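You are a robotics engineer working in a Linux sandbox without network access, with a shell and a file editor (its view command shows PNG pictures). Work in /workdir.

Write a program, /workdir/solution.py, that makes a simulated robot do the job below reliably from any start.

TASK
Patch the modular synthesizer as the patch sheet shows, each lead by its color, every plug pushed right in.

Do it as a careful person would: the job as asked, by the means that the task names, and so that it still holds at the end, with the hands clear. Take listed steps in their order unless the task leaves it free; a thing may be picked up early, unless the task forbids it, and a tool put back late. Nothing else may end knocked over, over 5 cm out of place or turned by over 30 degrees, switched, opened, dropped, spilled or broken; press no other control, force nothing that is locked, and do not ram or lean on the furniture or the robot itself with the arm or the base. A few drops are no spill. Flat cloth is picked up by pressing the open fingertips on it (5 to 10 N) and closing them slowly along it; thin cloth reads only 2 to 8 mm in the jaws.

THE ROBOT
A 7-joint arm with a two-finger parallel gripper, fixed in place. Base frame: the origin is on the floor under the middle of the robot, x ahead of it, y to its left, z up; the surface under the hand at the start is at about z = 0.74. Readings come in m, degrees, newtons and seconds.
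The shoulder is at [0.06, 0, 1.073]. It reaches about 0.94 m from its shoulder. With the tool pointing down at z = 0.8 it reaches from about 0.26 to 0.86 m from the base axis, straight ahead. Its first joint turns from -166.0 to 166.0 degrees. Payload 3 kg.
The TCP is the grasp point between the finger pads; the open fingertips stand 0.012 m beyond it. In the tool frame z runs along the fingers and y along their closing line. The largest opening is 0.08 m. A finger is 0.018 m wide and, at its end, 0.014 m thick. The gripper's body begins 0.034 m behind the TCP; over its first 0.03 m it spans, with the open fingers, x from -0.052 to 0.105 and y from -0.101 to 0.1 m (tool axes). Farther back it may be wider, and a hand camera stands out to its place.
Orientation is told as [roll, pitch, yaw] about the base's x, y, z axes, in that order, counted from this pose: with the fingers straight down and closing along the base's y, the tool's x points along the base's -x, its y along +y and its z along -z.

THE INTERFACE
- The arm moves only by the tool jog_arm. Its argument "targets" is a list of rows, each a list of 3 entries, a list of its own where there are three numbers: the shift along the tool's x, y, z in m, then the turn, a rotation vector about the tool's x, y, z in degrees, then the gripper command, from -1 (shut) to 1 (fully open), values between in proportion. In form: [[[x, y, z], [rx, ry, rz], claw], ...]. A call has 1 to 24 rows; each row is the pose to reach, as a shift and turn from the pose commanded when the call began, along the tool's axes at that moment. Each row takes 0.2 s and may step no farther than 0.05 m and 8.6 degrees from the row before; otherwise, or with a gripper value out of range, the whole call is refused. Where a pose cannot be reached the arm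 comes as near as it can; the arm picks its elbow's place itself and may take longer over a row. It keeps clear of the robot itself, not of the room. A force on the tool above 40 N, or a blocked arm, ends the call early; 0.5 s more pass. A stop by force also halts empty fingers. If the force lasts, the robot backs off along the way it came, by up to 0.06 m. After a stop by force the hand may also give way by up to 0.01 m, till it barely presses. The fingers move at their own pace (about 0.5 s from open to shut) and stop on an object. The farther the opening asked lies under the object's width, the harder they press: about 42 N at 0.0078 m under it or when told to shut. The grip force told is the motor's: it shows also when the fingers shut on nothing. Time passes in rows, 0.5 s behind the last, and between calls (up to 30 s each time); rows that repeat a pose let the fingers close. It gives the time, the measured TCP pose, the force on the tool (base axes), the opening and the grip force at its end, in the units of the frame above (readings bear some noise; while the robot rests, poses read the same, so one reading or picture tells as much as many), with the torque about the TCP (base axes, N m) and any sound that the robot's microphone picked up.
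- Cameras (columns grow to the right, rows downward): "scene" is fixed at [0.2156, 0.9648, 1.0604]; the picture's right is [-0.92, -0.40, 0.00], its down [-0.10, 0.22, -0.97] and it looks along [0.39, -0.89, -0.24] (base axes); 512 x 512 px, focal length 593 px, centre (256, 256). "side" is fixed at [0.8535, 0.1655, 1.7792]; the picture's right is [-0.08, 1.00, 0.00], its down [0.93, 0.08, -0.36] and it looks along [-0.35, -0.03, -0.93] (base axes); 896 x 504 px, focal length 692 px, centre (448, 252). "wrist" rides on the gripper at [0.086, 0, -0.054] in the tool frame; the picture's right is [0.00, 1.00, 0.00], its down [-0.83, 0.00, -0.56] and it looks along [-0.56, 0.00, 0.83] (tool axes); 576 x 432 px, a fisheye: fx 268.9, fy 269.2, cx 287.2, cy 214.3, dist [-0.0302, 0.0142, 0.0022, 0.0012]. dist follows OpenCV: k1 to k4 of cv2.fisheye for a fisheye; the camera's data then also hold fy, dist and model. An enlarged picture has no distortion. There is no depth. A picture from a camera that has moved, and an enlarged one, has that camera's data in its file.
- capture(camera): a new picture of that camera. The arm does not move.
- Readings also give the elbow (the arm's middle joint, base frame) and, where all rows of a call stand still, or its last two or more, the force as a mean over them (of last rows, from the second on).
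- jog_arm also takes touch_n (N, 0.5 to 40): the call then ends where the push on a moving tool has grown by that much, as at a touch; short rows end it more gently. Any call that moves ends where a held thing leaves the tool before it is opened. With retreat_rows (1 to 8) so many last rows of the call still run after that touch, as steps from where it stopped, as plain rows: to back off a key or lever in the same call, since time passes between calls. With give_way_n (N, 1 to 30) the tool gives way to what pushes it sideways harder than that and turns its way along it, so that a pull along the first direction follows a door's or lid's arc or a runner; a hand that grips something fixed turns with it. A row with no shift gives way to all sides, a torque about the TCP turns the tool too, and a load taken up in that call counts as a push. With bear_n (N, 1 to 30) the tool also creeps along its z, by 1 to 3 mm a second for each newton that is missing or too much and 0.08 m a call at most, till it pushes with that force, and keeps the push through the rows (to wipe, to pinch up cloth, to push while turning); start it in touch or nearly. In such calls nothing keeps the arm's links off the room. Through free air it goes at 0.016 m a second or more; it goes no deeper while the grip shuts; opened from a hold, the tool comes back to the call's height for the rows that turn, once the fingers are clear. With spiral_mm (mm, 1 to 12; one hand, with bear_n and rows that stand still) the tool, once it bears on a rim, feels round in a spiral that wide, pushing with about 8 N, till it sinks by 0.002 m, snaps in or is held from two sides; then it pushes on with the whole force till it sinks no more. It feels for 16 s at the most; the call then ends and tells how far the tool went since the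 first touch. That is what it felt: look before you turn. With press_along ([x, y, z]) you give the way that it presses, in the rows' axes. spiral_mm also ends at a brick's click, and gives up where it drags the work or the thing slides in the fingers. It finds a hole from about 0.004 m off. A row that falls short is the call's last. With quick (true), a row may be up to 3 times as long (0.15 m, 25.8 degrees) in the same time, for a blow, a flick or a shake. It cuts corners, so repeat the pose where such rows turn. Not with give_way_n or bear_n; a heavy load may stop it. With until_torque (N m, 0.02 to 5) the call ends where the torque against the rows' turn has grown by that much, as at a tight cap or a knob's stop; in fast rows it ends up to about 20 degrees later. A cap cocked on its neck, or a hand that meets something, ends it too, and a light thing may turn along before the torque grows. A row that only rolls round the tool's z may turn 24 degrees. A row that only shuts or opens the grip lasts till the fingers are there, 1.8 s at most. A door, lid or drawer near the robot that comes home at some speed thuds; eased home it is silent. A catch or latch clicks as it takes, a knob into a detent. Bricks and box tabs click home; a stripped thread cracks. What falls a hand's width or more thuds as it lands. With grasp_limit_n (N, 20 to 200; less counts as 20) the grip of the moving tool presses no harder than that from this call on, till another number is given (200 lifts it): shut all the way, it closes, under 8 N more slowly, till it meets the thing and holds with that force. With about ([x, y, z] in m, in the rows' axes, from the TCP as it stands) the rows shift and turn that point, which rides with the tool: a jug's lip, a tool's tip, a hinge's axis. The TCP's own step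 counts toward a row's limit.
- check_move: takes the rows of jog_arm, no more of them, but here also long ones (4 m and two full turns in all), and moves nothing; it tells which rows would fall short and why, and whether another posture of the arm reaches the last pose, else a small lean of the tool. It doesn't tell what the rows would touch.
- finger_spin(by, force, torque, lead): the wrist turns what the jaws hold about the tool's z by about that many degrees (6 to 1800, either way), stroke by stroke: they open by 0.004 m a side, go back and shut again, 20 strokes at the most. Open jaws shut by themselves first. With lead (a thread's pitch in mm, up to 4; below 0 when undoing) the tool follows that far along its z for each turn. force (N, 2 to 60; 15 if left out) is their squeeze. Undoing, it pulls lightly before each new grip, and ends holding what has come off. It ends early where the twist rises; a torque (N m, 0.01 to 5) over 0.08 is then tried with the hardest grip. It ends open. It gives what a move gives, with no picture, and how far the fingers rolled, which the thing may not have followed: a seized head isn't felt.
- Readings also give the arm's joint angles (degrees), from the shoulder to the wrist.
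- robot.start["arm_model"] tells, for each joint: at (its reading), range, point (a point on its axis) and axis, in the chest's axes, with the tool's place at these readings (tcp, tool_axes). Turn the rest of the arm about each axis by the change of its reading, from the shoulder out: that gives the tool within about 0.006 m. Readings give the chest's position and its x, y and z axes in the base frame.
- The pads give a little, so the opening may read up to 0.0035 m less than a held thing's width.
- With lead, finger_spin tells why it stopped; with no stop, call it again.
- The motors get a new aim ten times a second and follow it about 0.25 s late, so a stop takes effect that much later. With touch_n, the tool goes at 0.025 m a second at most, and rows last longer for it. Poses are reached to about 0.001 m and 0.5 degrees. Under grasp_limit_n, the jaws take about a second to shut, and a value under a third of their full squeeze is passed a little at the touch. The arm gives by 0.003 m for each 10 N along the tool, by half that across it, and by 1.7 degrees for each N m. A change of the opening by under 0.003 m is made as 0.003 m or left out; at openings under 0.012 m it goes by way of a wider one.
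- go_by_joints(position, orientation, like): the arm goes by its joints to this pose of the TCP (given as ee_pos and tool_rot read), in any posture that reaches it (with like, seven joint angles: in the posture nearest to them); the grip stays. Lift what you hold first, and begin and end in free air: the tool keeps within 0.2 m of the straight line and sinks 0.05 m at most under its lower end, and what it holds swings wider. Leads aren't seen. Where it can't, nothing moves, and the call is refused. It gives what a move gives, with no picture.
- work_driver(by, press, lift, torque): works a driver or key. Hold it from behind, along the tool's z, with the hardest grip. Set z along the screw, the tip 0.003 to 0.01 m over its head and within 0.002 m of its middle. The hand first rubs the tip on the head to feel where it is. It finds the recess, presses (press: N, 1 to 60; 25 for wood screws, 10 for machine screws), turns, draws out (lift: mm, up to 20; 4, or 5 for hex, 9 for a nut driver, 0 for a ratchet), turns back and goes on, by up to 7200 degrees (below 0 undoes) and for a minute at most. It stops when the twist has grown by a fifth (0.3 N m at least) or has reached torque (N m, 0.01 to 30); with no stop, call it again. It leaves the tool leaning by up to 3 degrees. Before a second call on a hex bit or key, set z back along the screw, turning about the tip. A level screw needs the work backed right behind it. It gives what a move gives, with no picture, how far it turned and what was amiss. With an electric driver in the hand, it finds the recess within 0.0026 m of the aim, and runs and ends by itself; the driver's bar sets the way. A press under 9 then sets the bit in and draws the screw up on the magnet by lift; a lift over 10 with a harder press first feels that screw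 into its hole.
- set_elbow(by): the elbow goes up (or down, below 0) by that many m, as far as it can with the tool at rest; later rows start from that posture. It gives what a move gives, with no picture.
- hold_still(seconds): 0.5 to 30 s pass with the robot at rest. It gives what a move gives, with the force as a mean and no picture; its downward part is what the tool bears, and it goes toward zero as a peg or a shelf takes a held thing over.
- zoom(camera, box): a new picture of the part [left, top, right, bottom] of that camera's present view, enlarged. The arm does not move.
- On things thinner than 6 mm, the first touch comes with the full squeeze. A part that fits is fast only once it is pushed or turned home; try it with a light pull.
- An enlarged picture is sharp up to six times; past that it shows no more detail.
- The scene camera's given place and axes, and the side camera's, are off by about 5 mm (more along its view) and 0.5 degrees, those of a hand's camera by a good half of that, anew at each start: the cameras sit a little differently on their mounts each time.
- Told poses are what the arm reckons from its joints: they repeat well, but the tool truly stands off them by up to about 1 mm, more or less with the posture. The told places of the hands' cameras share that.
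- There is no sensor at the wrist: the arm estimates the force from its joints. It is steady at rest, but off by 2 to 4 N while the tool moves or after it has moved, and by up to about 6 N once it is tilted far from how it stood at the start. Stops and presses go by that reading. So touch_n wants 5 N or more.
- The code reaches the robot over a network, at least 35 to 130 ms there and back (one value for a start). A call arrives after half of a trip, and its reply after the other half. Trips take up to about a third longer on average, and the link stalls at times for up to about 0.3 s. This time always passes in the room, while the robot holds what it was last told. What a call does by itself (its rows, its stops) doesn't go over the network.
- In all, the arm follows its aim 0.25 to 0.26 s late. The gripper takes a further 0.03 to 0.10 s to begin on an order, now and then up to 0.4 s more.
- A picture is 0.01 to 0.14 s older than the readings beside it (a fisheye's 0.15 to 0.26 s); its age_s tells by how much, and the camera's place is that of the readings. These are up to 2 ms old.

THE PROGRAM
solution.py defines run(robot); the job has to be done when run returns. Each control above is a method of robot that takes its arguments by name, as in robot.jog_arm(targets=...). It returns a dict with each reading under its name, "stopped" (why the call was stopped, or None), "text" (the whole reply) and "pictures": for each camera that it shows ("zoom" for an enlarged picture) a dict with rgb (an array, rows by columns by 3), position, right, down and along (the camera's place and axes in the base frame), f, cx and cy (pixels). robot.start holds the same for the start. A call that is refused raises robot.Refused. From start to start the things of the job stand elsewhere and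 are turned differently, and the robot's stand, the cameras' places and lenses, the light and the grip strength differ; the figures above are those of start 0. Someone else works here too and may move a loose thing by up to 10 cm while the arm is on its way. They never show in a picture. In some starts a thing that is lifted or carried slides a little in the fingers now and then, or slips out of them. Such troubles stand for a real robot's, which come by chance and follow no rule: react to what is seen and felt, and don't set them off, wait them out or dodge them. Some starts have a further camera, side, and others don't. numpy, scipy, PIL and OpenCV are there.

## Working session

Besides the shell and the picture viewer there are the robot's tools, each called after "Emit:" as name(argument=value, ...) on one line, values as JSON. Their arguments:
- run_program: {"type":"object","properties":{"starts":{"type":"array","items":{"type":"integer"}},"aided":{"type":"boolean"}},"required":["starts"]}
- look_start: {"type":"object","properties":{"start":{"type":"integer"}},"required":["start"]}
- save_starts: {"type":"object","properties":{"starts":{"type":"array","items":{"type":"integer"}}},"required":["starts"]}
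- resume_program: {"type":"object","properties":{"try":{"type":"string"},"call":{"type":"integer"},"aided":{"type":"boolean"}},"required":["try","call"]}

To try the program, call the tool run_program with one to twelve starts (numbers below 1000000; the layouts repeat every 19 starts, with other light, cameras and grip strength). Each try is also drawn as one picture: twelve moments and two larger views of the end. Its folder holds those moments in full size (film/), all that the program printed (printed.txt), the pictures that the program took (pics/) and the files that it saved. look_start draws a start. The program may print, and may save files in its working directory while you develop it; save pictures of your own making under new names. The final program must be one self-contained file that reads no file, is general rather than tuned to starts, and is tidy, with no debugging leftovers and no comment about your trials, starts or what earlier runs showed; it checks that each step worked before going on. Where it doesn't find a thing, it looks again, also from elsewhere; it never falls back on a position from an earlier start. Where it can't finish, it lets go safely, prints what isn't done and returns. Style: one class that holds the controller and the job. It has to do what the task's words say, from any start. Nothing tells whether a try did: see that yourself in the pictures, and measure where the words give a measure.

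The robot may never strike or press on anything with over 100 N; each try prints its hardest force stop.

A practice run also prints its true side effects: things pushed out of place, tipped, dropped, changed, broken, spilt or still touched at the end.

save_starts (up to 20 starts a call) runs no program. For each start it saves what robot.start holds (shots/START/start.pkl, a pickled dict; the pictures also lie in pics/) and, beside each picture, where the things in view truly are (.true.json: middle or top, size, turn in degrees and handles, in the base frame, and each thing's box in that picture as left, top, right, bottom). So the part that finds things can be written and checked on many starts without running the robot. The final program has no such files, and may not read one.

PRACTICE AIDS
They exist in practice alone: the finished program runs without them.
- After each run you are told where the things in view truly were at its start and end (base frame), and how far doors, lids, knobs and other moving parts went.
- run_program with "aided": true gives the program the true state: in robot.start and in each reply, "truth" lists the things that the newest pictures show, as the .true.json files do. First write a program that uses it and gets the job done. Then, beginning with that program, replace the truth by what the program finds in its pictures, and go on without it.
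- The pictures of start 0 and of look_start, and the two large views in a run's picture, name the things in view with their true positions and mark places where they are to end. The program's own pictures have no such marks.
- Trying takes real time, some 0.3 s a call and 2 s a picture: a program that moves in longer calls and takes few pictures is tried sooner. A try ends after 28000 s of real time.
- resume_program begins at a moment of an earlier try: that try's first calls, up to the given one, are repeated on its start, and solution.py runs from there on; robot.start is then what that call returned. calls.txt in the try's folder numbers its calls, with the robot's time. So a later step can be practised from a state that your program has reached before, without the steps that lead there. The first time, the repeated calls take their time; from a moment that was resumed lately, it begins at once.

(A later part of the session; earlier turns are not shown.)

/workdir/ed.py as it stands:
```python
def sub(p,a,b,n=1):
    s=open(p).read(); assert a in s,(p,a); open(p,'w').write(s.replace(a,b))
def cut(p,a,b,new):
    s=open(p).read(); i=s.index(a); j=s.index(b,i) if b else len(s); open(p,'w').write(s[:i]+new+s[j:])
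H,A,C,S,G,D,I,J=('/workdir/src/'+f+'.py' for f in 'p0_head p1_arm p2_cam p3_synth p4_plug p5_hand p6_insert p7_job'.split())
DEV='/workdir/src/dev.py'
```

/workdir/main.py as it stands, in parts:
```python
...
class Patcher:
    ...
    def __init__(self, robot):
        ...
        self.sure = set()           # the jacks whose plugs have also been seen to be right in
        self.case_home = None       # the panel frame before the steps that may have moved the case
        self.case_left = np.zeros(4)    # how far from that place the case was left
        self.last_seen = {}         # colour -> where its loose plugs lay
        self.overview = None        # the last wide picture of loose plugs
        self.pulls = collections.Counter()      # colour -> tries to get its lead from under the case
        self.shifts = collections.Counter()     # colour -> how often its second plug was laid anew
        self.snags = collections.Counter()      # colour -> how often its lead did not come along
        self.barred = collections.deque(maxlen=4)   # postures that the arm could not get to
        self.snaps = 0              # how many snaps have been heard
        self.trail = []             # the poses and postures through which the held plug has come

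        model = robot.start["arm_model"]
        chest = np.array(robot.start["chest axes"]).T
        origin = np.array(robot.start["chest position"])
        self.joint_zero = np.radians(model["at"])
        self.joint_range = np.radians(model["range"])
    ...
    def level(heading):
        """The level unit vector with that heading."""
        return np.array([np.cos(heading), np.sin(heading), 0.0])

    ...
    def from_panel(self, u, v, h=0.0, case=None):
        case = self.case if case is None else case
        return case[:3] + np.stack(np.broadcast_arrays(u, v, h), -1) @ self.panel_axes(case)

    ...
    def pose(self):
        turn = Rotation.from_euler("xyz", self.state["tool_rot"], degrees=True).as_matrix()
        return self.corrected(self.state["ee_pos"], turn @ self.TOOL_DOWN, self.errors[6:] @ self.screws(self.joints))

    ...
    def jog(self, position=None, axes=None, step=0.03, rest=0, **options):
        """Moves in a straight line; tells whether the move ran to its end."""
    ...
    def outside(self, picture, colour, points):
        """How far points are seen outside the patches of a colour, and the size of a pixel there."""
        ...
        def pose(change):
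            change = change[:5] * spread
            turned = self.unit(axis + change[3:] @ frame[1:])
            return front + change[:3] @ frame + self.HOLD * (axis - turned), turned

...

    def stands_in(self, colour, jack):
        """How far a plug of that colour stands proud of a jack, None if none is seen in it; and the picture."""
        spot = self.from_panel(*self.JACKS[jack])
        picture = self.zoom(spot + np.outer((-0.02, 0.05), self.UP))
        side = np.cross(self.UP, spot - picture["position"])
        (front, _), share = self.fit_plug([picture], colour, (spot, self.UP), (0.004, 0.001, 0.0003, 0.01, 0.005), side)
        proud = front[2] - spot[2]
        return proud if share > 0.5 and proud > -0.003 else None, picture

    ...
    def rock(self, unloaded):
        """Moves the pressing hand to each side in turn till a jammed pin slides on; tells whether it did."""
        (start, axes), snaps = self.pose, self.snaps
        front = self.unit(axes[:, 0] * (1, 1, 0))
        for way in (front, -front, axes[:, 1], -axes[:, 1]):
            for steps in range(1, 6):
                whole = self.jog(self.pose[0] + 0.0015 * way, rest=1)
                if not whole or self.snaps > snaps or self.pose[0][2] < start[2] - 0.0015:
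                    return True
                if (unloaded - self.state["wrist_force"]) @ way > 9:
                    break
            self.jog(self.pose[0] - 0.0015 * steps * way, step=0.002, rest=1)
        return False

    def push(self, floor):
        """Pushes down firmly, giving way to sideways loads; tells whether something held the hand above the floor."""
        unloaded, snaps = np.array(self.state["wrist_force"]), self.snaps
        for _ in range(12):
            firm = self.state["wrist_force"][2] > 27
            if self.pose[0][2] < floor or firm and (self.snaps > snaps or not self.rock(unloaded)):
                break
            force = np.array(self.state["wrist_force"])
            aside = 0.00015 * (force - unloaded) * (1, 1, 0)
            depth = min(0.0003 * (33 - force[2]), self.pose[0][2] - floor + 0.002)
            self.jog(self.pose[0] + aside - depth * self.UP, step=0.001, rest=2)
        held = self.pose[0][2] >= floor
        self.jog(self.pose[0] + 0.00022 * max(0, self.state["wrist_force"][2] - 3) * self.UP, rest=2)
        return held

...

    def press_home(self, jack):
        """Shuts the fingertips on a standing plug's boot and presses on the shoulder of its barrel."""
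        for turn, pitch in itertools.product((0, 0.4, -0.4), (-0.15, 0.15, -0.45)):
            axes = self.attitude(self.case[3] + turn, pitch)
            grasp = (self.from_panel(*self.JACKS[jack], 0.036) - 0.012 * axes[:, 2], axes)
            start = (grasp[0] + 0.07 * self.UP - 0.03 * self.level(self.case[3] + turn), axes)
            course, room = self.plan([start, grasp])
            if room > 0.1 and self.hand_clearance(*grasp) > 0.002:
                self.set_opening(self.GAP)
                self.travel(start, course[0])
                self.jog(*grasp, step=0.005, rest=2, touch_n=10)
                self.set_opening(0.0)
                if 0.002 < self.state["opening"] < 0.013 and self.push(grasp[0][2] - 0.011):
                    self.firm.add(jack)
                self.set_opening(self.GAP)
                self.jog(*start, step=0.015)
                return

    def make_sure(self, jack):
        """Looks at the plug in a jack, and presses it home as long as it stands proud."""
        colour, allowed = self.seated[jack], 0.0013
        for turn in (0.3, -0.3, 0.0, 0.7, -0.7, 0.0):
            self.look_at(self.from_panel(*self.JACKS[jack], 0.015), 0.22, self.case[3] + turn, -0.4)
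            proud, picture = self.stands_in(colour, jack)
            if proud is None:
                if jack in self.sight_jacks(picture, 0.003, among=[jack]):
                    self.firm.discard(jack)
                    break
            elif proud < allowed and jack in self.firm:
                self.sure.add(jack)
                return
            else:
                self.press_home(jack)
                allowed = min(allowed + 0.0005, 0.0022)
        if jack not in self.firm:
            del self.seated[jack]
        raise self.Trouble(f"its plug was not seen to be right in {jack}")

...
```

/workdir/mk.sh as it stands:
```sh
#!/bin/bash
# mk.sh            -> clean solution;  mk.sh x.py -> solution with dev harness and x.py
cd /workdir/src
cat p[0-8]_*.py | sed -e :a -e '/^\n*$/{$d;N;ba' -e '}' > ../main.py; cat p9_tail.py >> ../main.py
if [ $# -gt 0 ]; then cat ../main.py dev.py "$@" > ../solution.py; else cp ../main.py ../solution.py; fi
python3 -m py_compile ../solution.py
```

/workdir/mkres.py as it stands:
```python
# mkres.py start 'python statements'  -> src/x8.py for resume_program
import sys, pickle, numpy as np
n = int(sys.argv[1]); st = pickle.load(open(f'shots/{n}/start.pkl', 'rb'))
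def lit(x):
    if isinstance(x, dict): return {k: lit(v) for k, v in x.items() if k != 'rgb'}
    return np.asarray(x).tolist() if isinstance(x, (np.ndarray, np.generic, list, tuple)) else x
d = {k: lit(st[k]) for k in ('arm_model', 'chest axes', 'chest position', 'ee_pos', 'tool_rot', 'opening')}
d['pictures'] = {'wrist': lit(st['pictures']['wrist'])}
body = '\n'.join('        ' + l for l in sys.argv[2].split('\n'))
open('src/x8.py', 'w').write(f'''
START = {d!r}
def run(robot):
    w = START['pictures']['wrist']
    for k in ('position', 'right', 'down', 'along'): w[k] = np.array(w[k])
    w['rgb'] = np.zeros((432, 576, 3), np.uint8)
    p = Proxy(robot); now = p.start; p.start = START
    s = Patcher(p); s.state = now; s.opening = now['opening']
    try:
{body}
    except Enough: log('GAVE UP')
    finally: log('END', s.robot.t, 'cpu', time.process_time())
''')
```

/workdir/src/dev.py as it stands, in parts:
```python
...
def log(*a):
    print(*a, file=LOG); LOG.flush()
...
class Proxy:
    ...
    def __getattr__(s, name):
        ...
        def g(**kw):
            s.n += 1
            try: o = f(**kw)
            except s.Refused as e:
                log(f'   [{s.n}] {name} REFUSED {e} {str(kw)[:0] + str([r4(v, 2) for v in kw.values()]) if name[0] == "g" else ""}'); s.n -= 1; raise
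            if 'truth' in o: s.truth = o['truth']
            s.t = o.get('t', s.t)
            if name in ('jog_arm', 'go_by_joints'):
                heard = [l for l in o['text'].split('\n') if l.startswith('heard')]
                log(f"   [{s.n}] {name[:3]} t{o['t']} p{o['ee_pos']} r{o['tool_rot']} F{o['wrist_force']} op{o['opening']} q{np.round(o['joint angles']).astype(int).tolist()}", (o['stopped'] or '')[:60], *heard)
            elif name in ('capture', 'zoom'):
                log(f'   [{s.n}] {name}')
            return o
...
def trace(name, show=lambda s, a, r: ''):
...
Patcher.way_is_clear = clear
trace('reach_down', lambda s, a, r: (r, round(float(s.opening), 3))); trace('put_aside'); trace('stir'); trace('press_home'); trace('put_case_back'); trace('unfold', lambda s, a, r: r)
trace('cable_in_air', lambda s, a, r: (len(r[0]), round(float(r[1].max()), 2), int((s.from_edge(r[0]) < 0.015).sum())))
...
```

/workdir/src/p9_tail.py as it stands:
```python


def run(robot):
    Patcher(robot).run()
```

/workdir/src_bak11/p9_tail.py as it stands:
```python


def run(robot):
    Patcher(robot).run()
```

```bash
cd /workdir; ./mk.sh; cmp solution.py solution_final_053.py && echo restored; grep -v '^   \[' runs/056_start950014/log.txt | cut -c1-200; python3 - <<'E'
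import re
L=open('/workdir/runs/056_start950014/log.txt').read().split('\n')
for i,l in enumerate(L):
    if 'force' in l: print(i,l[:230])
E
```

```text
restored
fit_panel (30, [4, 4, 4, 3, 3, 4, 4, 4], [0.2739, 0.4225, 0.787, 0.7825], [0.8, -0.1, -1.9, 0.7, -3.1, -1.9, 0.0, -0.1, 0.1, -0.2, 0.1, 0.1, 0.0]) 
fit_panel (30, [4, 4, 4, 3, 3, 4, 4, 4], [0.2739, 0.4225, 0.787, 0.7825], [0.8, -0.1, -1.9, 0.7, -3.1, -1.9, 0.0, -0.1, 0.1, -0.2, 0.1, 0.1, 0.0]) 
stands_in (('red', 'FILTER IN'), 2.93) 
rock True 
rock False 
push True 
press_home  
stands_in (('red', 'FILTER IN'), 2.57) 
rock True 
rock False 
push True 
press_home  
stands_in (('red', 'FILTER IN'), 2.41) 
rock True 
rock False 
push True 
press_home  
stands_in (('red', 'FILTER IN'), 3.57) 
rock True 
rock True 
rock True 
rock False 
push True 
press_home  
stands_in (('red', 'FILTER IN'), 2.89) 
rock True 
rock False 
push True 
press_home  
stands_in (('red', 'FILTER IN'), 2.58) 
rock True 
rock True 
rock False 
push True 
press_home  
rock True 
rock False 
push True 
press_home  
rock False 
push True 
press_home  
END 1319.2 cpu 5.756490258
92    [91] jog t937.6 p[0.3133, 0.3808, 0.828] r[0.2, -9.4, 44.7] F[2.6, -2.0, 5.6] op0.006 q[99, 17, -35, 149, 38, 11, -15] stopped in row 2: the force on the tool passed its limit at 
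101    [99] jog t947.6 p[0.3124, 0.38, 0.8275] r[0.5, -9.7, 44.5] F[1.4, -3.3, 8.6] op0.0061 q[98, 17, -34, 149, 38, 10, -16] stopped in row 5: the force on the tool passed its limit at 
158    [152] jog t1018.1 p[0.3129, 0.381, 0.8281] r[0.1, -9.0, 44.7] F[1.4, -2.6, 5.4] op0.0061 q[101, 17, -36, 148, 38, 11, -15] stopped in row 5: the force on the tool passed its limit at 
254    [239] jog t1131.0 p[0.314, 0.3818, 0.8275] r[0.2, -9.1, 44.7] F[-0.4, -4.0, 2.8] op0.0061 q[41, 13, 12, 150, -24, 9, 31] stopped in row 3: the force on the tool passed its limit at 
351    [327] jog t1249.8 p[0.3133, 0.3814, 0.8281] r[0.1, -9.5, 44.5] F[1.2, -4.1, 6.3] op0.006 q[7, 19, 41, 146, -54, 15, 52] stopped in row 2: the force on the tool passed its limit at 
373    [348] jog t1274.2 p[0.3143, 0.3814, 0.8278] r[0.2, -9.8, 44.6] F[2.7, -3.6, 15.9] op0.0061 q[8, 19, 40, 146, -54, 15, 53] stopped in row 5: the force on the tool passed its limit at 
```

```bash
cd /workdir; sed -n '84,125p;150,162p;248,257p;346,354p;368,376p' runs/056_start950014/log.txt | sed 's/ q\[[^]]*\]//' | cut -c1-190
```

```text
   [82] jog t919.6 p[0.2455, 0.3512, 0.9112] r[-0.1, -22.9, 27.7] F[2.1, -1.2, 0.9] op0.0231 
   [83] go_ t921.8 p[0.2915, 0.36, 0.905] r[0.1, -8.4, 44.9] F[0.9, 0.3, 0.4] op0.0231 
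   [84] jog t926.0 p[0.3127, 0.3801, 0.8349] r[0.0, -8.8, 44.8] F[3.9, -2.3, 1.5] op0.023 
   [85] jog t927.3 p[0.3127, 0.3801, 0.835] r[0.0, -8.8, 44.8] F[4.3, -2.8, 1.1] op0.0044 
   [86] jog t930.3 p[0.3132, 0.381, 0.8339] r[0.2, -9.3, 44.8] F[2.2, -5.0, 26.3] op0.0046 
   [87] jog t931.8 p[0.3134, 0.381, 0.8319] r[0.2, -9.3, 44.7] F[2.4, -4.7, 25.6] op0.0049 
   [88] jog t933.4 p[0.3131, 0.381, 0.829] r[0.2, -9.3, 44.8] F[3.5, -3.5, 22.6] op0.0053 
   [89] jog t935.1 p[0.3134, 0.3809, 0.8268] r[0.2, -9.5, 44.7] F[3.7, -2.5, 26.4] op0.0058 
   [90] jog t936.4 p[0.3128, 0.3809, 0.826] r[0.2, -9.1, 44.7] F[2.1, -5.3, 30.9] op0.0063 
   [91] jog t937.6 p[0.3133, 0.3808, 0.828] r[0.2, -9.4, 44.7] F[2.6, -2.0, 5.6] op0.006 stopped in row 2: the force on the tool passed its limit at 
rock True 
   [92] jog t939.9 p[0.3134, 0.3817, 0.828] r[0.4, -9.6, 44.6] F[0.2, -7.4, 26.7] op0.006 
   [93] jog t941.5 p[0.3133, 0.3815, 0.8275] r[0.5, -9.8, 44.5] F[1.1, -5.2, 30.7] op0.006 
   [94] jog t942.4 p[0.3131, 0.3807, 0.8274] r[0.5, -9.9, 44.6] F[4.0, -2.0, 27.5] op0.006 
   [95] jog t943.4 p[0.3123, 0.3804, 0.8272] r[0.4, -10.0, 44.5] F[6.5, -0.7, 26.6] op0.006 
   [96] jog t944.3 p[0.3115, 0.3794, 0.8269] r[0.4, -10.0, 44.5] F[5.9, -0.1, 27.0] op0.006 
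   [97] jog t945.2 p[0.3111, 0.3793, 0.8265] r[0.4, -10.2, 44.5] F[9.0, 1.4, 25.5] op0.006 
   [98] jog t946.2 p[0.311, 0.3791, 0.8265] r[0.4, -10.3, 44.6] F[12.0, 5.0, 21.2] op0.006 
   [99] jog t947.6 p[0.3124, 0.38, 0.8275] r[0.5, -9.7, 44.5] F[1.4, -3.3, 8.6] op0.0061 stopped in row 5: the force on the tool passed its limit at 
   [100] jog t948.5 p[0.3128, 0.3811, 0.8276] r[0.5, -9.6, 44.5] F[0.6, -3.3, 7.7] op0.0061 
   [101] jog t949.5 p[0.313, 0.3813, 0.8276] r[0.4, -9.5, 44.5] F[-0.5, -5.1, 8.5] op0.0061 
   [102] jog t950.4 p[0.3133, 0.3815, 0.8276] r[0.5, -9.3, 44.5] F[-3.7, -6.8, 9.2] op0.0061 
   [103] jog t951.3 p[0.3135, 0.3818, 0.8276] r[0.4, -9.2, 44.5] F[-5.2, -10.1, 10.6] op0.0061 
   [104] jog t952.7 p[0.3126, 0.3804, 0.8277] r[0.4, -9.8, 44.4] F[3.8, 0.3, 7.3] op0.006 
   [105] jog t953.6 p[0.3122, 0.3808, 0.8276] r[0.3, -9.9, 44.5] F[5.5, -1.3, 7.8] op0.0061 
   [106] jog t954.6 p[0.3119, 0.3811, 0.8277] r[0.2, -9.9, 44.4] F[7.6, -3.6, 7.8] op0.0061 
   [107] jog t955.5 p[0.3112, 0.3814, 0.8279] r[0.1, -9.8, 44.3] F[8.5, -6.3, 9.0] op0.0061 
   [108] jog t956.5 p[0.311, 0.3816, 0.8279] r[0.0, -9.9, 44.2] F[11.4, -8.0, 9.1] op0.0061 
   [109] jog t957.4 p[0.3109, 0.3817, 0.8279] r[0.0, -9.8, 44.1] F[11.8, -10.4, 9.8] op0.0061 
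   [110] jog t959.0 p[0.312, 0.3808, 0.8279] r[0.5, -9.8, 44.5] F[2.6, 0.5, 6.9] op0.006 
   [111] jog t959.9 p[0.3125, 0.38, 0.8282] r[0.6, -9.9, 44.5] F[2.2, 2.0, 5.4] op0.006 
   [112] jog t960.8 p[0.3132, 0.3795, 0.8282] r[0.7, -9.9, 44.6] F[0.3, 2.0, 5.7] op0.006 
   [113] jog t961.8 p[0.3135, 0.3793, 0.8282] r[0.8, -9.8, 44.6] F[-1.8, 3.7, 4.8] op0.006 
   [114] jog t962.7 p[0.3138, 0.3787, 0.828] r[0.8, -9.9, 44.7] F[-2.7, 5.6, 3.7] op0.006 
   [115] jog t964.2 p[0.3129, 0.3802, 0.8282] r[0.3, -9.8, 44.5] F[3.1, -2.2, 5.9] op0.006 
rock False 
   [116] jog t965.4 p[0.3129, 0.3802, 0.8282] r[0.3, -9.9, 44.5] F[3.1, -2.1, 5.9] op0.006 
push True 
   [117] jog t967.1 p[0.3128, 0.3804, 0.8281] r[0.5, -9.7, 44.5] F[0.4, 0.4, -2.3] op0.0226 
   [118] jog t968.9 p[0.2911, 0.3593, 0.9029] r[0.1, -8.7, 45.0] F[1.3, -2.5, -0.9] op0.023 
press_home  
   [119] go_ t970.2 p[0.2906, 0.3592, 1.0001] r[0.4, -8.8, 45.0] F[1.5, -2.5, -1.1] op0.023 
rock True 
   [144] jog t1009.1 p[0.3141, 0.3823, 0.8293] r[0.1, -9.0, 44.7] F[-0.5, -5.9, 26.8] op0.0056 
   [145] jog t1010.7 p[0.3142, 0.3821, 0.828] r[0.2, -9.0, 44.7] F[0.2, -5.1, 27.0] op0.006 
   [146] jog t1012.0 p[0.3141, 0.382, 0.8278] r[0.2, -9.2, 44.6] F[1.6, -2.6, 29.3] op0.006 
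   [147] jog t1013.0 p[0.3138, 0.3816, 0.8277] r[0.2, -9.3, 44.6] F[3.0, -1.6, 29.5] op0.006 
   [148] jog t1013.9 p[0.313, 0.3807, 0.8275] r[0.2, -9.3, 44.6] F[3.3, -1.2, 28.5] op0.006 
   [149] jog t1014.8 p[0.3122, 0.3802, 0.8272] r[0.2, -9.4, 44.6] F[3.8, 0.1, 27.4] op0.006 
   [150] jog t1015.8 p[0.3119, 0.3799, 0.8271] r[0.2, -9.6, 44.6] F[6.1, 3.4, 26.3] op0.006 
   [151] jog t1016.7 p[0.3118, 0.3797, 0.827] r[0.2, -9.7, 44.7] F[8.7, 7.3, 24.5] op0.006 
   [152] jog t1018.1 p[0.3129, 0.381, 0.8281] r[0.1, -9.0, 44.7] F[1.4, -2.6, 5.4] op0.0061 stopped in row 5: the force on the tool passed its limit at 
   [153] jog t1019.0 p[0.3139, 0.3822, 0.8283] r[0.1, -8.9, 44.7] F[-0.8, -5.3, 5.9] op0.0061 
   [154] jog t1020.0 p[0.3142, 0.3824, 0.8283] r[0.1, -8.7, 44.7] F[-2.7, -6.8, 6.6] op0.0061 
   [155] jog t1020.9 p[0.3144, 0.3826, 0.8283] r[0.2, -8.6, 44.7] F[-5.3, -8.2, 7.5] op0.0061 
   [232] jog t1119.8 p[0.3123, 0.381, 0.8348] r[0.2, -8.6, 44.9] F[1.9, -2.4, 0.7] op0.0231 
   [233] jog t1121.2 p[0.3123, 0.381, 0.8348] r[0.2, -8.6, 44.9] F[2.1, -2.7, 0.5] op0.0044 
   [234] jog t1124.1 p[0.3128, 0.3816, 0.8343] r[0.2, -9.1, 44.8] F[0.0, -7.6, 25.0] op0.0044 
   [235] jog t1125.7 p[0.3128, 0.3815, 0.8315] r[0.2, -9.2, 44.9] F[1.5, -4.6, 24.8] op0.0049 
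   [236] jog t1127.2 p[0.313, 0.3815, 0.83] r[0.2, -9.2, 44.8] F[1.8, -5.0, 26.4] op0.0051 
   [237] jog t1128.7 p[0.3131, 0.3814, 0.8282] r[0.2, -9.3, 44.7] F[2.6, -3.9, 26.8] op0.0054 
   [238] jog t1130.1 p[0.3136, 0.3811, 0.8269] r[0.3, -9.4, 44.8] F[2.3, -2.1, 26.4] op0.0058 
   [239] jog t1131.0 p[0.314, 0.3818, 0.8275] r[0.2, -9.1, 44.7] F[-0.4, -4.0, 2.8] op0.0061 stopped in row 3: the force on the tool passed its limit at 
   [240] jog t1133.2 p[0.314, 0.3818, 0.8275] r[0.2, -9.5, 44.7] F[-0.9, -5.8, 18.2] op0.006 
   [241] jog t1135.1 p[0.3137, 0.3821, 0.8272] r[0.1, -9.7, 44.7] F[0.1, -7.8, 27.9] op0.006 
   [321] jog t1241.7 p[0.3129, 0.3818, 0.8335] r[0.0, -9.0, 44.6] F[0.8, -5.6, 26.0] op0.0046 
   [322] jog t1243.2 p[0.313, 0.3819, 0.8316] r[0.0, -9.0, 44.5] F[1.1, -4.5, 25.6] op0.0048 
   [323] jog t1244.8 p[0.3134, 0.3818, 0.8294] r[0.0, -9.1, 44.6] F[1.9, -3.2, 26.2] op0.0054 
   [324] jog t1246.3 p[0.3136, 0.3819, 0.8277] r[0.0, -9.1, 44.5] F[2.5, -3.3, 26.0] op0.0058 
   [325] jog t1247.8 p[0.3134, 0.382, 0.8269] r[0.1, -9.2, 44.6] F[1.9, -2.3, 28.8] op0.006 
   [326] jog t1248.8 p[0.3133, 0.3819, 0.8269] r[0.0, -9.3, 44.5] F[3.8, -1.0, 28.4] op0.006 
   [327] jog t1249.8 p[0.3133, 0.3814, 0.8281] r[0.1, -9.5, 44.5] F[1.2, -4.1, 6.3] op0.006 stopped in row 2: the force on the tool passed its limit at 
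rock True 
   [328] jog t1252.1 p[0.3133, 0.3816, 0.8277] r[0.0, -9.8, 44.6] F[0.3, -5.8, 22.8] op0.006 
   [342] jog t1267.6 p[0.3123, 0.3816, 0.8256] r[-0.3, -9.7, 44.4] F[4.6, -13.8, 33.7] op0.006 
   [343] jog t1269.0 p[0.3125, 0.3812, 0.8255] r[0.2, -9.9, 44.5] F[0.9, -5.5, 32.0] op0.0061 
   [344] jog t1269.9 p[0.3129, 0.3808, 0.8255] r[0.3, -9.9, 44.6] F[-1.7, -4.6, 32.2] op0.0061 
   [345] jog t1270.9 p[0.3131, 0.3806, 0.8253] r[0.5, -9.9, 44.7] F[-4.7, -3.1, 32.3] op0.0061 
   [346] jog t1271.8 p[0.3132, 0.3803, 0.8253] r[0.6, -10.0, 44.8] F[-5.0, -0.3, 31.8] op0.0061 
   [347] jog t1272.8 p[0.3139, 0.3799, 0.8256] r[0.7, -9.9, 44.8] F[-6.2, 1.9, 32.8] op0.0061 
   [348] jog t1274.2 p[0.3143, 0.3814, 0.8278] r[0.2, -9.8, 44.6] F[2.7, -3.6, 15.9] op0.0061 stopped in row 5: the force on the tool passed its limit at 
rock False 
   [349] jog t1276.1 p[0.3143, 0.3812, 0.8281] r[0.2, -9.6, 44.6] F[1.9, -2.7, 0.4] op0.006 
```

```bash
cd /workdir; grep -c press_home runs/0[3-5][0-9]_start*/log.txt 2>/dev/null | grep -v ':0'; for f in $(grep -l press_home runs/0[3-5][0-9]_start*/log.txt | grep -v 950014 | tail -8); do echo $f; grep -v '^   \[' $f | grep -B6 -A1 '^press_home' | cut -c1-70 | tr '\n' ';'; echo; done
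python3 - <<'E'
from ed import *
sub(I,'''        """Moves the pressing hand to each side in turn till a jammed pin slides on; tells whether it did."""
''','''        """Moves the pressing hand to each side in turn till a jammed pin slides on; tells whether it did.

        A stop by force ends it.
        """
''')
sub(I,'''                whole = self.jog(self.pose[0] + 0.0015 * way, rest=1)
                if not whole or self.snaps > snaps or self.pose[0][2] < start[2] - 0.0015:
                    return True
''','''                if not self.jog(self.pose[0] + 0.0015 * way, rest=1):
                    return False
                if self.snaps > snaps or self.pose[0][2] < start[2] - 0.0015:
                    return True
''')
sub(I,'''            self.jog(self.pose[0] - 0.0015 * steps * way, step=0.002, rest=1)
        return False
''','''            if not self.jog(self.pose[0] - 0.0015 * steps * way, step=0.002, rest=1):
                break
        return False
''')
sub(I,"    def push(self, floor):","    def push(self, floor, rocking=True):")
sub(I,"firm and (self.snaps > snaps or not self.rock(unloaded)):","firm and (self.snaps > snaps or not rocking or not self.rock(unloaded)):")
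sub(I,'''            self.jog(self.pose[0] + aside - depth * self.UP, step=0.001, rest=2)
''','''            if not self.jog(self.pose[0] + aside - depth * self.UP, step=0.001, rest=2) and not rocking:
                break
''')
sub(I,'''        """Shuts the fingertips on a standing plug's boot and presses on the shoulder of its barrel."""
''','''        """Shuts the fingertips on a standing plug's boot and presses on the shoulder of its barrel.

        A plug that is already firm may have a cable under its barrel, so it is only pressed straight.
        """
''')
sub(I,"self.push(grasp[0][2] - 0.011):","self.push(grasp[0][2] - 0.011, jack not in self.firm):")
sub(I,'''            else:
                self.press_home(jack)
''','''            else:
                self.presses[jack] += jack in self.firm
                if self.presses[jack] <= 2 or jack not in self.firm:
                    self.press_home(jack)
''')
sub(H,'''        self.barred =''','''        self.presses = collections.Counter()    # jack name -> how often its plug was firm and still stood proud
        self.barred =''')
sub(DEV,"(o['stopped'] or '')[:60]","(o['stopped'] or '')[:110]")
E
python3 mkres.py 950014 "s.case = np.array([0.274, 0.422, 0.787, np.radians(45)])
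s.seated = {'FILTER OUT': 'blue', 'AMPLIFIER IN': 'blue', 'FILTER IN': 'red', 'OSCILLATOR RAMP': 'red', 'OSCILLATOR PITCH': 'yellow', 'SEQUENCER PITCH': 'yellow'}; s.firm = set(s.seated)
s.set_opening(0.08); s.check_case()
try: s.calibrate()
except s.Trouble as e: log(e); s.calibrated = True
for k in range(3):
    s.presses.clear(); s.attempt('red', s.make_sure, 'FILTER IN')"; ./mk.sh x8.py; awk 'length>120' main.py
```

```text
runs/030_start6/log.txt:1
runs/032_start22/log.txt:2
runs/034_start19/log.txt:4
runs/034_start33/log.txt:3
runs/035_start38/log.txt:2
runs/036_start39/log.txt:11
runs/036_start40/log.txt:1
runs/036_start41/log.txt:4
runs/036_start45/log.txt:1
runs/036_start47/log.txt:2
runs/036_start49/log.txt:2
runs/039_start59/log.txt:1
runs/039_start60/log.txt:2
runs/040_start73/log.txt:1
runs/043_start77/log.txt:1
runs/044_start100/log.txt:1
runs/044_start90/log.txt:1
runs/045_start109/log.txt:2
runs/045_start138/log.txt:1
runs/045_start157/log.txt:2
runs/051_start101/log.txt:1
runs/056_start950014/log.txt:8
runs/040_start73/log.txt
feel_for (True, [0, -46, 0]) ;push False ;stands_in (('green', 'SEQUENCER GATE'), 5.16) ;plug_in (True, False) ;stands_in (('green', 'SEQUENCER GATE'), 4.79) ;push True ;press_home  ;stands_in (('green', 'SEQUENCER GATE'), 0.01) ;
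runs/043_start77/log.txt
push True ;plug_in (np.True_, False) ;unfold True ;stands_in (('purple', 'ENVELOPE OUT'), 11.52) ;rock True ;push True ;press_home  ;stands_in (('purple', 'ENVELOPE OUT'), 0.29) ;
runs/044_start100/log.txt
unfold True ;unfold False ;unfold False ;stands_in (('green', 'SEQUENCER GATE'), 1.99) ;rock False ;push True ;press_home  ;stands_in (('green', 'SEQUENCER GATE'), -0.47) ;
runs/044_start90/log.txt
stands_in (('blue', 'AMPLIFIER IN'), -0.35) ;stands_in (('red', 'FILTER IN'), 3.03) ;rock True ;rock True ;rock False ;push True ;press_home  ;stands_in (('red', 'FILTER IN'), -0.21) ;
runs/045_start109/log.txt
fit_panel (8, [8], [0.2676, 0.4176, 0.787, 0.8195], [0.7, -1.8, 4.2, 0;stands_in (('blue', 'FILTER OUT'), 0.11) ;stands_in (('blue', 'AMPLIFIER IN'), 0.51) ;stands_in (('red', 'FILTER IN'), 1.31) ;rock False ;push True ;press_home  ;stands_in (('red', 'FILTER IN'), 0.21) ;--;stands_in (('green', 'ENVELOPE GATE'), 0.25) ;stands_in (('green', 'SEQUENCER GATE'), 0.42) ;stands_in (('purple', 'ENVELOPE OUT'), 2.57) ;rock True ;rock False ;push True ;press_home  ;stands_in (('purple', 'ENVELOPE OUT'), -0.81) ;
runs/045_start138/log.txt
push True ;plug_in (np.True_, False) ;unfold True ;stands_in (('purple', 'ENVELOPE OUT'), 2.98) ;rock True ;push True ;press_home  ;stands_in (('purple', 'ENVELOPE OUT'), 0.24) ;
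runs/045_start157/log.txt
stands_in (('purple', 'ENVELOPE OUT'), 1.72) ;plug_in (True, False) ;unfold True ;stands_in (('purple', 'ENVELOPE OUT'), 1.96) ;rock True ;push True ;press_home  ;stands_in (('purple', 'ENVELOPE OUT'), 1.46) ;--;stands_in (('green', 'ENVELOPE GATE'), -0.67) ;stands_in (('purple', 'ENVELOPE OUT'), 1.61) ;rock True ;rock True ;rock False ;push True ;press_home  ;stands_in (('purple', 'ENVELOPE OUT'), -0.34) ;
runs/051_start101/log.txt
push True ;plug_in (np.True_, True) ;finish_lead ========== ;stands_in (('blue', 'FILTER OUT'), 2.17) ;rock False ;push True ;press_home  ;stands_in (('blue', 'FILTER OUT'), -0.08) ;
```

Emit:
resume_program(try="054_start950014", call=589)

```text
start 950014: the program ran to its end; ended at 1152 s after 222 calls; force stops 1, the hardest at 40 N; side effects: none; picture: runs/057_start950014/film.png
truly, at the start (base frame, m): yellow patch lead middle [0.586, 0.302, 0.743]; yellow patch plug middle [0.483, 0.269, 0.746], turned -62.0 degrees; yellow patch plug middle [0.501, 0.236, 0.746], turned -62.0 degrees; green patch lead middle [-0.011, 0.712, 0.743]; green patch plug middle [-0.084, 0.632, 0.746], turned -33.0 degrees; green patch plug middle [-0.052, 0.612, 0.746], turned -33.0 degrees; red patch lead middle [0.405, 0.208, 0.743]; red patch plug middle [0.33, 0.131, 0.746], turned -34.0 degrees; red patch plug middle [0.361, 0.109, 0.746], turned -34.0 degrees; blue patch lead middle [0.069, 0.523, 0.743]; blue patch plug middle [0.06, 0.469, 0.746], turned -68.0 degrees; blue patch plug middle [0.074, 0.434, 0.746], turned -68.0 degrees; purple patch lead middle [0.573, 0.114, 0.743]; purple patch plug middle [0.47, 0.08, 0.746], turned -62.0 degrees; purple patch plug middle [0.488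, 0.046, 0.746], turned -62.0 degrees
truly, at the end (base frame, m): yellow patch lead middle [0.226, 0.557, 0.851]; yellow patch plug middle [0.154, 0.543, 0.798], turned -110.0 degrees; yellow patch plug middle [0.207, 0.489, 0.798], turned -34.0 degrees; green patch lead middle [-0.01, 0.713, 0.743]; green patch plug middle [-0.084, 0.632, 0.746], turned -33.0 degrees; green patch plug middle [-0.054, 0.617, 0.746], turned -36.0 degrees; red patch lead middle [0.32, 0.461, 0.854]; red patch plug middle [0.234, 0.462, 0.798], turned -109.0 degrees; red patch plug middle [0.315, 0.382, 0.8], turned -52.0 degrees; blue patch lead middle [0.312, 0.375, 0.802]; blue patch plug middle [0.341, 0.354, 0.798], turned -45.0 degrees; blue patch plug middle [0.368, 0.328, 0.798], turned 25.0 degrees; purple patch lead middle [0.573, 0.114, 0.743]; purple patch plug middle [0.47, 0.08, 0.746], turned -62.0 degrees; purple patch plug middle [0.488, 0.046, 0.746], turned -62.0 degrees; modular synthesizer middle [0.274, 0.422, 0.77], turned -45.0 degrees
red lead: its plug was not seen to be right in FILTER IN
red lead: its plug was not seen to be right in FILTER IN
red lead: its plug was not seen to be right in FILTER IN
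```

```bash
cd /workdir; cp solution_final_053.py solution.py; f=$(ls -d runs/*_start950014 | tail -1)/log.txt; echo $f; grep -v '^   \[' $f | cut -c1-80 | tr '\n' ';'; echo; grep -B2 force $f | sed 's/ q\[[^]]*\]//' | cut -c1-230
```

```text
runs/057_start950014/log.txt
fit_panel (30, [4, 4, 4, 3, 3, 4, 4, 4], [0.2737, 0.4228, 0.787, 0.7838], [1.1, ;fit_panel (30, [4, 4, 4, 3, 3, 4, 4, 4], [0.2737, 0.4228, 0.787, 0.7837], [1.1, ;stands_in (('red', 'FILTER IN'), 3.11) ;push True ;press_home  ;stands_in (('red', 'FILTER IN'), 3.37) ;push True ;press_home  ;stands_in (('red', 'FILTER IN'), 2.65) ;stands_in (('red', 'FILTER IN'), 2.9) ;stands_in (('red', 'FILTER IN'), 3.12) ;stands_in (('red', 'FILTER IN'), 2.93) ;stands_in (('red', 'FILTER IN'), 2.9) ;push True ;press_home  ;stands_in (('red', 'FILTER IN'), 3.56) ;push True ;press_home  ;stands_in (('red', 'FILTER IN'), 2.55) ;stands_in (('red', 'FILTER IN'), 3.14) ;stands_in (('red', 'FILTER IN'), 2.53) ;stands_in (('red', 'FILTER IN'), 2.34) ;stands_in (('red', 'FILTER IN'), 2.63) ;push True ;press_home  ;stands_in (('red', 'FILTER IN'), 2.64) ;unfold True ;push True ;press_home  ;stands_in (('red', 'FILTER IN'), 2.77) ;stands_in (('red', 'FILTER IN'), 3.4) ;stands_in (('red', 'FILTER IN'), 3.32) ;stands_in (('red', 'FILTER IN'), 2.74) ;END 1151.6 cpu 5.039902682;
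   [187] jog t1103.0 p[0.3126, 0.3812, 0.8296] r[-0.1, -9.2, 44.5] F[3.6, -3.7, 25.9] op0.0053 
   [188] jog t1104.6 p[0.3123, 0.3807, 0.8278] r[-0.1, -9.2, 44.6] F[3.8, -3.7, 25.2] op0.0054 
   [189] jog t1105.6 p[0.3127, 0.3805, 0.8283] r[0.0, -9.4, 44.7] F[1.6, -1.2, 4.5] op0.006 stopped in row 3: the force on the tool passed its limit at 40 N (the readings are from after the stop); the c
```

```bash
cd /workdir; python3 - <<'E'
from ed import *
sub(H,'''        self.presses = collections.Counter()    # jack name -> how often its plug was firm and still stood proud
''','')
sub(I,'''    def press_home(self, jack):
        """Shuts the fingertips on a standing plug's boot and presses on the shoulder of its barrel.

        A plug that is already firm may have a cable under its barrel, so it is only pressed straight.
        """
''','''    def press_home(self, jack, rocking):
        """Shuts the fingertips on a standing plug's boot and presses on the shoulder of its barrel."""
''')
sub(I,"self.push(grasp[0][2] - 0.011, jack not in self.firm):","self.push(grasp[0][2] - 0.011, rocking):")
sub(I,'''        """Looks at the plug in a jack, and presses it home as long as it stands proud."""
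        colour, allowed = self.seated[jack], 0.0013
''','''        """Looks at the plug in a jack, and presses it home as long as it stands proud.

        A plug that may be standing on a cable gets only one straight press.
        """
        colour, allowed, pinched = self.seated[jack], 0.0013, False
''')
sub(I,'''                self.presses[jack] += jack in self.firm
                if self.presses[jack] <= 2 or jack not in self.firm:
                    self.press_home(jack)
''','''                on_cable = proud < 0.005 and self.cable_at(picture, jack)
                if not (on_cable and pinched):
                    self.press_home(jack, rocking=not (on_cable or pinched))
                pinched = pinched or on_cable
''')
sub(G,'''    def stands_in(self, colour, jack):''','''    def cable_at(self, picture, jack):
        """Whether a picture shows a cable close by the foot of the plug in a jack."""
        foot = self.from_panel(*self.JACKS[jack], 0.002)
        toward = np.arctan2(*(picture["position"] - foot)[1::-1])
        ring = foot + 0.011 * np.array([self.level(toward + angle) for angle in np.linspace(-2.2, 2.2, 30)])
        return any(self.outside(picture, colour, ring)[0].min() < -0.0005 for colour in self.HUES)

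    def stands_in(self, colour, jack):''')
sub(DEV,"trace('reach_down',","trace('cable_at', lambda s, a, r: (a[1], r)); trace('reach_down',")
E
python3 mkres.py 950014 "s.case = np.array([0.274, 0.422, 0.787, np.radians(45)])
s.seated = {'FILTER OUT': 'blue', 'AMPLIFIER IN': 'blue', 'FILTER IN': 'red', 'OSCILLATOR RAMP': 'red', 'OSCILLATOR PITCH': 'yellow', 'SEQUENCER PITCH': 'yellow'}; s.firm = set(s.seated)
s.set_opening(0.08); s.check_case()
try: s.calibrate()
except s.Trouble as e: log(e); s.calibrated = True
s.attempt('red', s.make_sure, 'FILTER IN')
for j in ('AMPLIFIER IN', 'OSCILLATOR RAMP', 'OSCILLATOR PITCH', 'SEQUENCER PITCH'):
    s.look_at(s.from_panel(*s.JACKS[j], 0.015), 0.22, s.case[3] + 0.3, -0.4)
    s.cable_at(s.stands_in(s.seated[j], j)[1], j)
s.press_home('OSCILLATOR RAMP', True); s.make_sure('OSCILLATOR RAMP'); log('PROBE DONE')"; ./mk.sh x8.py; awk 'length>120' main.py; sed -n '/def rock/,/def plug_in/p;/def make_sure/,$p' src/p6_insert.py
```

```text
    def rock(self, unloaded):
        """Moves the pressing hand to each side in turn till a jammed pin slides on; tells whether it did.

        A stop by force ends it.
        """
        (start, axes), snaps = self.pose, self.snaps
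        front = self.unit(axes[:, 0] * (1, 1, 0))
        for way in (front, -front, axes[:, 1], -axes[:, 1]):
            for steps in range(1, 6):
                if not self.jog(self.pose[0] + 0.0015 * way, rest=1):
                    return False
                if self.snaps > snaps or self.pose[0][2] < start[2] - 0.0015:
                    return True
                if (unloaded - self.state["wrist_force"]) @ way > 9:
                    break
            if not self.jog(self.pose[0] - 0.0015 * steps * way, step=0.002, rest=1):
                break
        return False

    def push(self, floor, rocking=True):
        """Pushes down firmly, giving way to sideways loads; tells whether something held the hand above the floor."""
        unloaded, snaps = np.array(self.state["wrist_force"]), self.snaps
        for _ in range(12):
            firm = self.state["wrist_force"][2] > 27
            if self.pose[0][2] < floor or firm and (self.snaps > snaps or not rocking or not self.rock(unloaded)):
                break
            force = np.array(self.state["wrist_force"])
            aside = 0.00015 * (force - unloaded) * (1, 1, 0)
            depth = min(0.0003 * (33 - force[2]), self.pose[0][2] - floor + 0.002)
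            if not self.jog(self.pose[0] + aside - depth * self.UP, step=0.001, rest=2) and not rocking:
                break
        held = self.pose[0][2] >= floor
        self.jog(self.pose[0] + 0.00022 * max(0, self.state["wrist_force"][2] - 3) * self.UP, rest=2)
        return held

    def plug_in(self, colour, jack, front, axis):
    def make_sure(self, jack):
        """Looks at the plug in a jack, and presses it home as long as it stands proud.

        A plug that may be standing on a cable gets only one straight press.
        """
        colour, allowed, pinched = self.seated[jack], 0.0013, False
        for turn in (0.3, -0.3, 0.0, 0.7, -0.7, 0.0):
            self.look_at(self.from_panel(*self.JACKS[jack], 0.015), 0.22, self.case[3] + turn, -0.4)
            proud, picture = self.stands_in(colour, jack)
            if proud is None:
                if jack in self.sight_jacks(picture, 0.003, among=[jack]):
                    self.firm.discard(jack)
                    break
            elif proud < allowed and jack in self.firm:
                self.sure.add(jack)
                return
            else:
                on_cable = proud < 0.005 and self.cable_at(picture, jack)
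                if not (on_cable and pinched):
                    self.press_home(jack, rocking=not (on_cable or pinched))
                pinched = pinched or on_cable
                allowed = min(allowed + 0.0005, 0.0022)
        if jack not in self.firm:
            del self.seated[jack]
        raise self.Trouble(f"its plug was not seen to be right in {jack}")
```

Emit:
resume_program(try="054_start950014", call=589)

```text
start 950014: the program ran to its end; ended at 1006 s after 139 calls; force stops 0; side effects: none; picture: runs/058_start950014/film.png
truly, at the start (base frame, m): yellow patch lead middle [0.586, 0.302, 0.743]; yellow patch plug middle [0.483, 0.269, 0.746], turned -62.0 degrees; yellow patch plug middle [0.501, 0.236, 0.746], turned -62.0 degrees; green patch lead middle [-0.011, 0.712, 0.743]; green patch plug middle [-0.084, 0.632, 0.746], turned -33.0 degrees; green patch plug middle [-0.052, 0.612, 0.746], turned -33.0 degrees; red patch lead middle [0.405, 0.208, 0.743]; red patch plug middle [0.33, 0.131, 0.746], turned -34.0 degrees; red patch plug middle [0.361, 0.109, 0.746], turned -34.0 degrees; blue patch lead middle [0.069, 0.523, 0.743]; blue patch plug middle [0.06, 0.469, 0.746], turned -68.0 degrees; blue patch plug middle [0.074, 0.434, 0.746], turned -68.0 degrees; purple patch lead middle [0.573, 0.114, 0.743]; purple patch plug middle [0.47, 0.08, 0.746], turned -62.0 degrees; purple patch plug middle [0.488, 0.046, 0.746], turned -62.0 degrees
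truly, at the end (base frame, m): yellow patch lead middle [0.226, 0.557, 0.851]; yellow patch plug middle [0.154, 0.543, 0.798], turned -110.0 degrees; yellow patch plug middle [0.207, 0.489, 0.798], turned -34.0 degrees; green patch lead middle [-0.01, 0.713, 0.743]; green patch plug middle [-0.084, 0.632, 0.746], turned -33.0 degrees; green patch plug middle [-0.054, 0.617, 0.746], turned -36.0 degrees; red patch lead middle [0.319, 0.462, 0.855]; red patch plug middle [0.234, 0.463, 0.798], turned -110.0 degrees; red patch plug middle [0.315, 0.382, 0.801], turned -42.0 degrees; blue patch lead middle [0.311, 0.376, 0.802]; blue patch plug middle [0.341, 0.355, 0.798], turned -45.0 degrees; blue patch plug middle [0.368, 0.328, 0.798], turned 25.0 degrees; purple patch lead middle [0.573, 0.114, 0.743]; purple patch plug middle [0.47, 0.08, 0.746], turned -62.0 degrees; purple patch plug middle [0.488, 0.046, 0.746], turned -62.0 degrees; modular synthesizer middle [0.274, 0.422, 0.77], turned -45.0 degrees
red lead: its plug was not seen to be right in FILTER IN
```

```bash
cd /workdir; f=$(ls -d runs/*_start950014 | tail -1)/log.txt; echo $f; grep -v '^   \[' $f | cut -c1-60 | tr '\n' ';'; echo; grep force $f | sed 's/ q\[[^]]*\]//' | cut -c1-200
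if grep -q 'PROBE DONE' $f && ! grep -q "cable_at ('FILTER IN', False" $f && [ $(grep -c "cable_at (.*False" $f) -ge 3 ]; then ./mk.sh; cp solution.py solution_final_059.py; echo NEW BUILD; else cp solution_final_053.py solution.py; echo OLD BUILD KEPT; fi
```

```text
runs/058_start950014/log.txt
fit_panel (30, [4, 4, 4, 3, 3, 4, 4, 4], [0.2738, 0.4226, 0.;fit_panel (30, [4, 4, 4, 3, 3, 4, 4, 4], [0.2738, 0.4226, 0.;stands_in (('red', 'FILTER IN'), 3.26) ;cable_at ('FILTER IN', True) ;push True ;press_home  ;stands_in (('red', 'FILTER IN'), 4.17) ;cable_at ('FILTER IN', True) ;stands_in (('red', 'FILTER IN'), 3.52) ;cable_at ('FILTER IN', True) ;stands_in (('red', 'FILTER IN'), 3.89) ;cable_at ('FILTER IN', True) ;stands_in (('red', 'FILTER IN'), 3.52) ;cable_at ('FILTER IN', True) ;stands_in (('red', 'FILTER IN'), 3.59) ;cable_at ('FILTER IN', True) ;stands_in (('blue', 'AMPLIFIER IN'), -0.03) ;cable_at ('AMPLIFIER IN', False) ;stands_in (('red', 'OSCILLATOR RAMP'), -0.25) ;cable_at ('OSCILLATOR RAMP', False) ;stands_in (('yellow', 'OSCILLATOR PITCH'), -0.06) ;cable_at ('OSCILLATOR PITCH', False) ;stands_in (('yellow', 'SEQUENCER PITCH'), -0.45) ;cable_at ('SEQUENCER PITCH', False) ;rock False ;push True ;press_home  ;stands_in (('red', 'OSCILLATOR RAMP'), -0.25) ;PROBE DONE;END 1006.1 cpu 4.718704711;
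NEW BUILD
```

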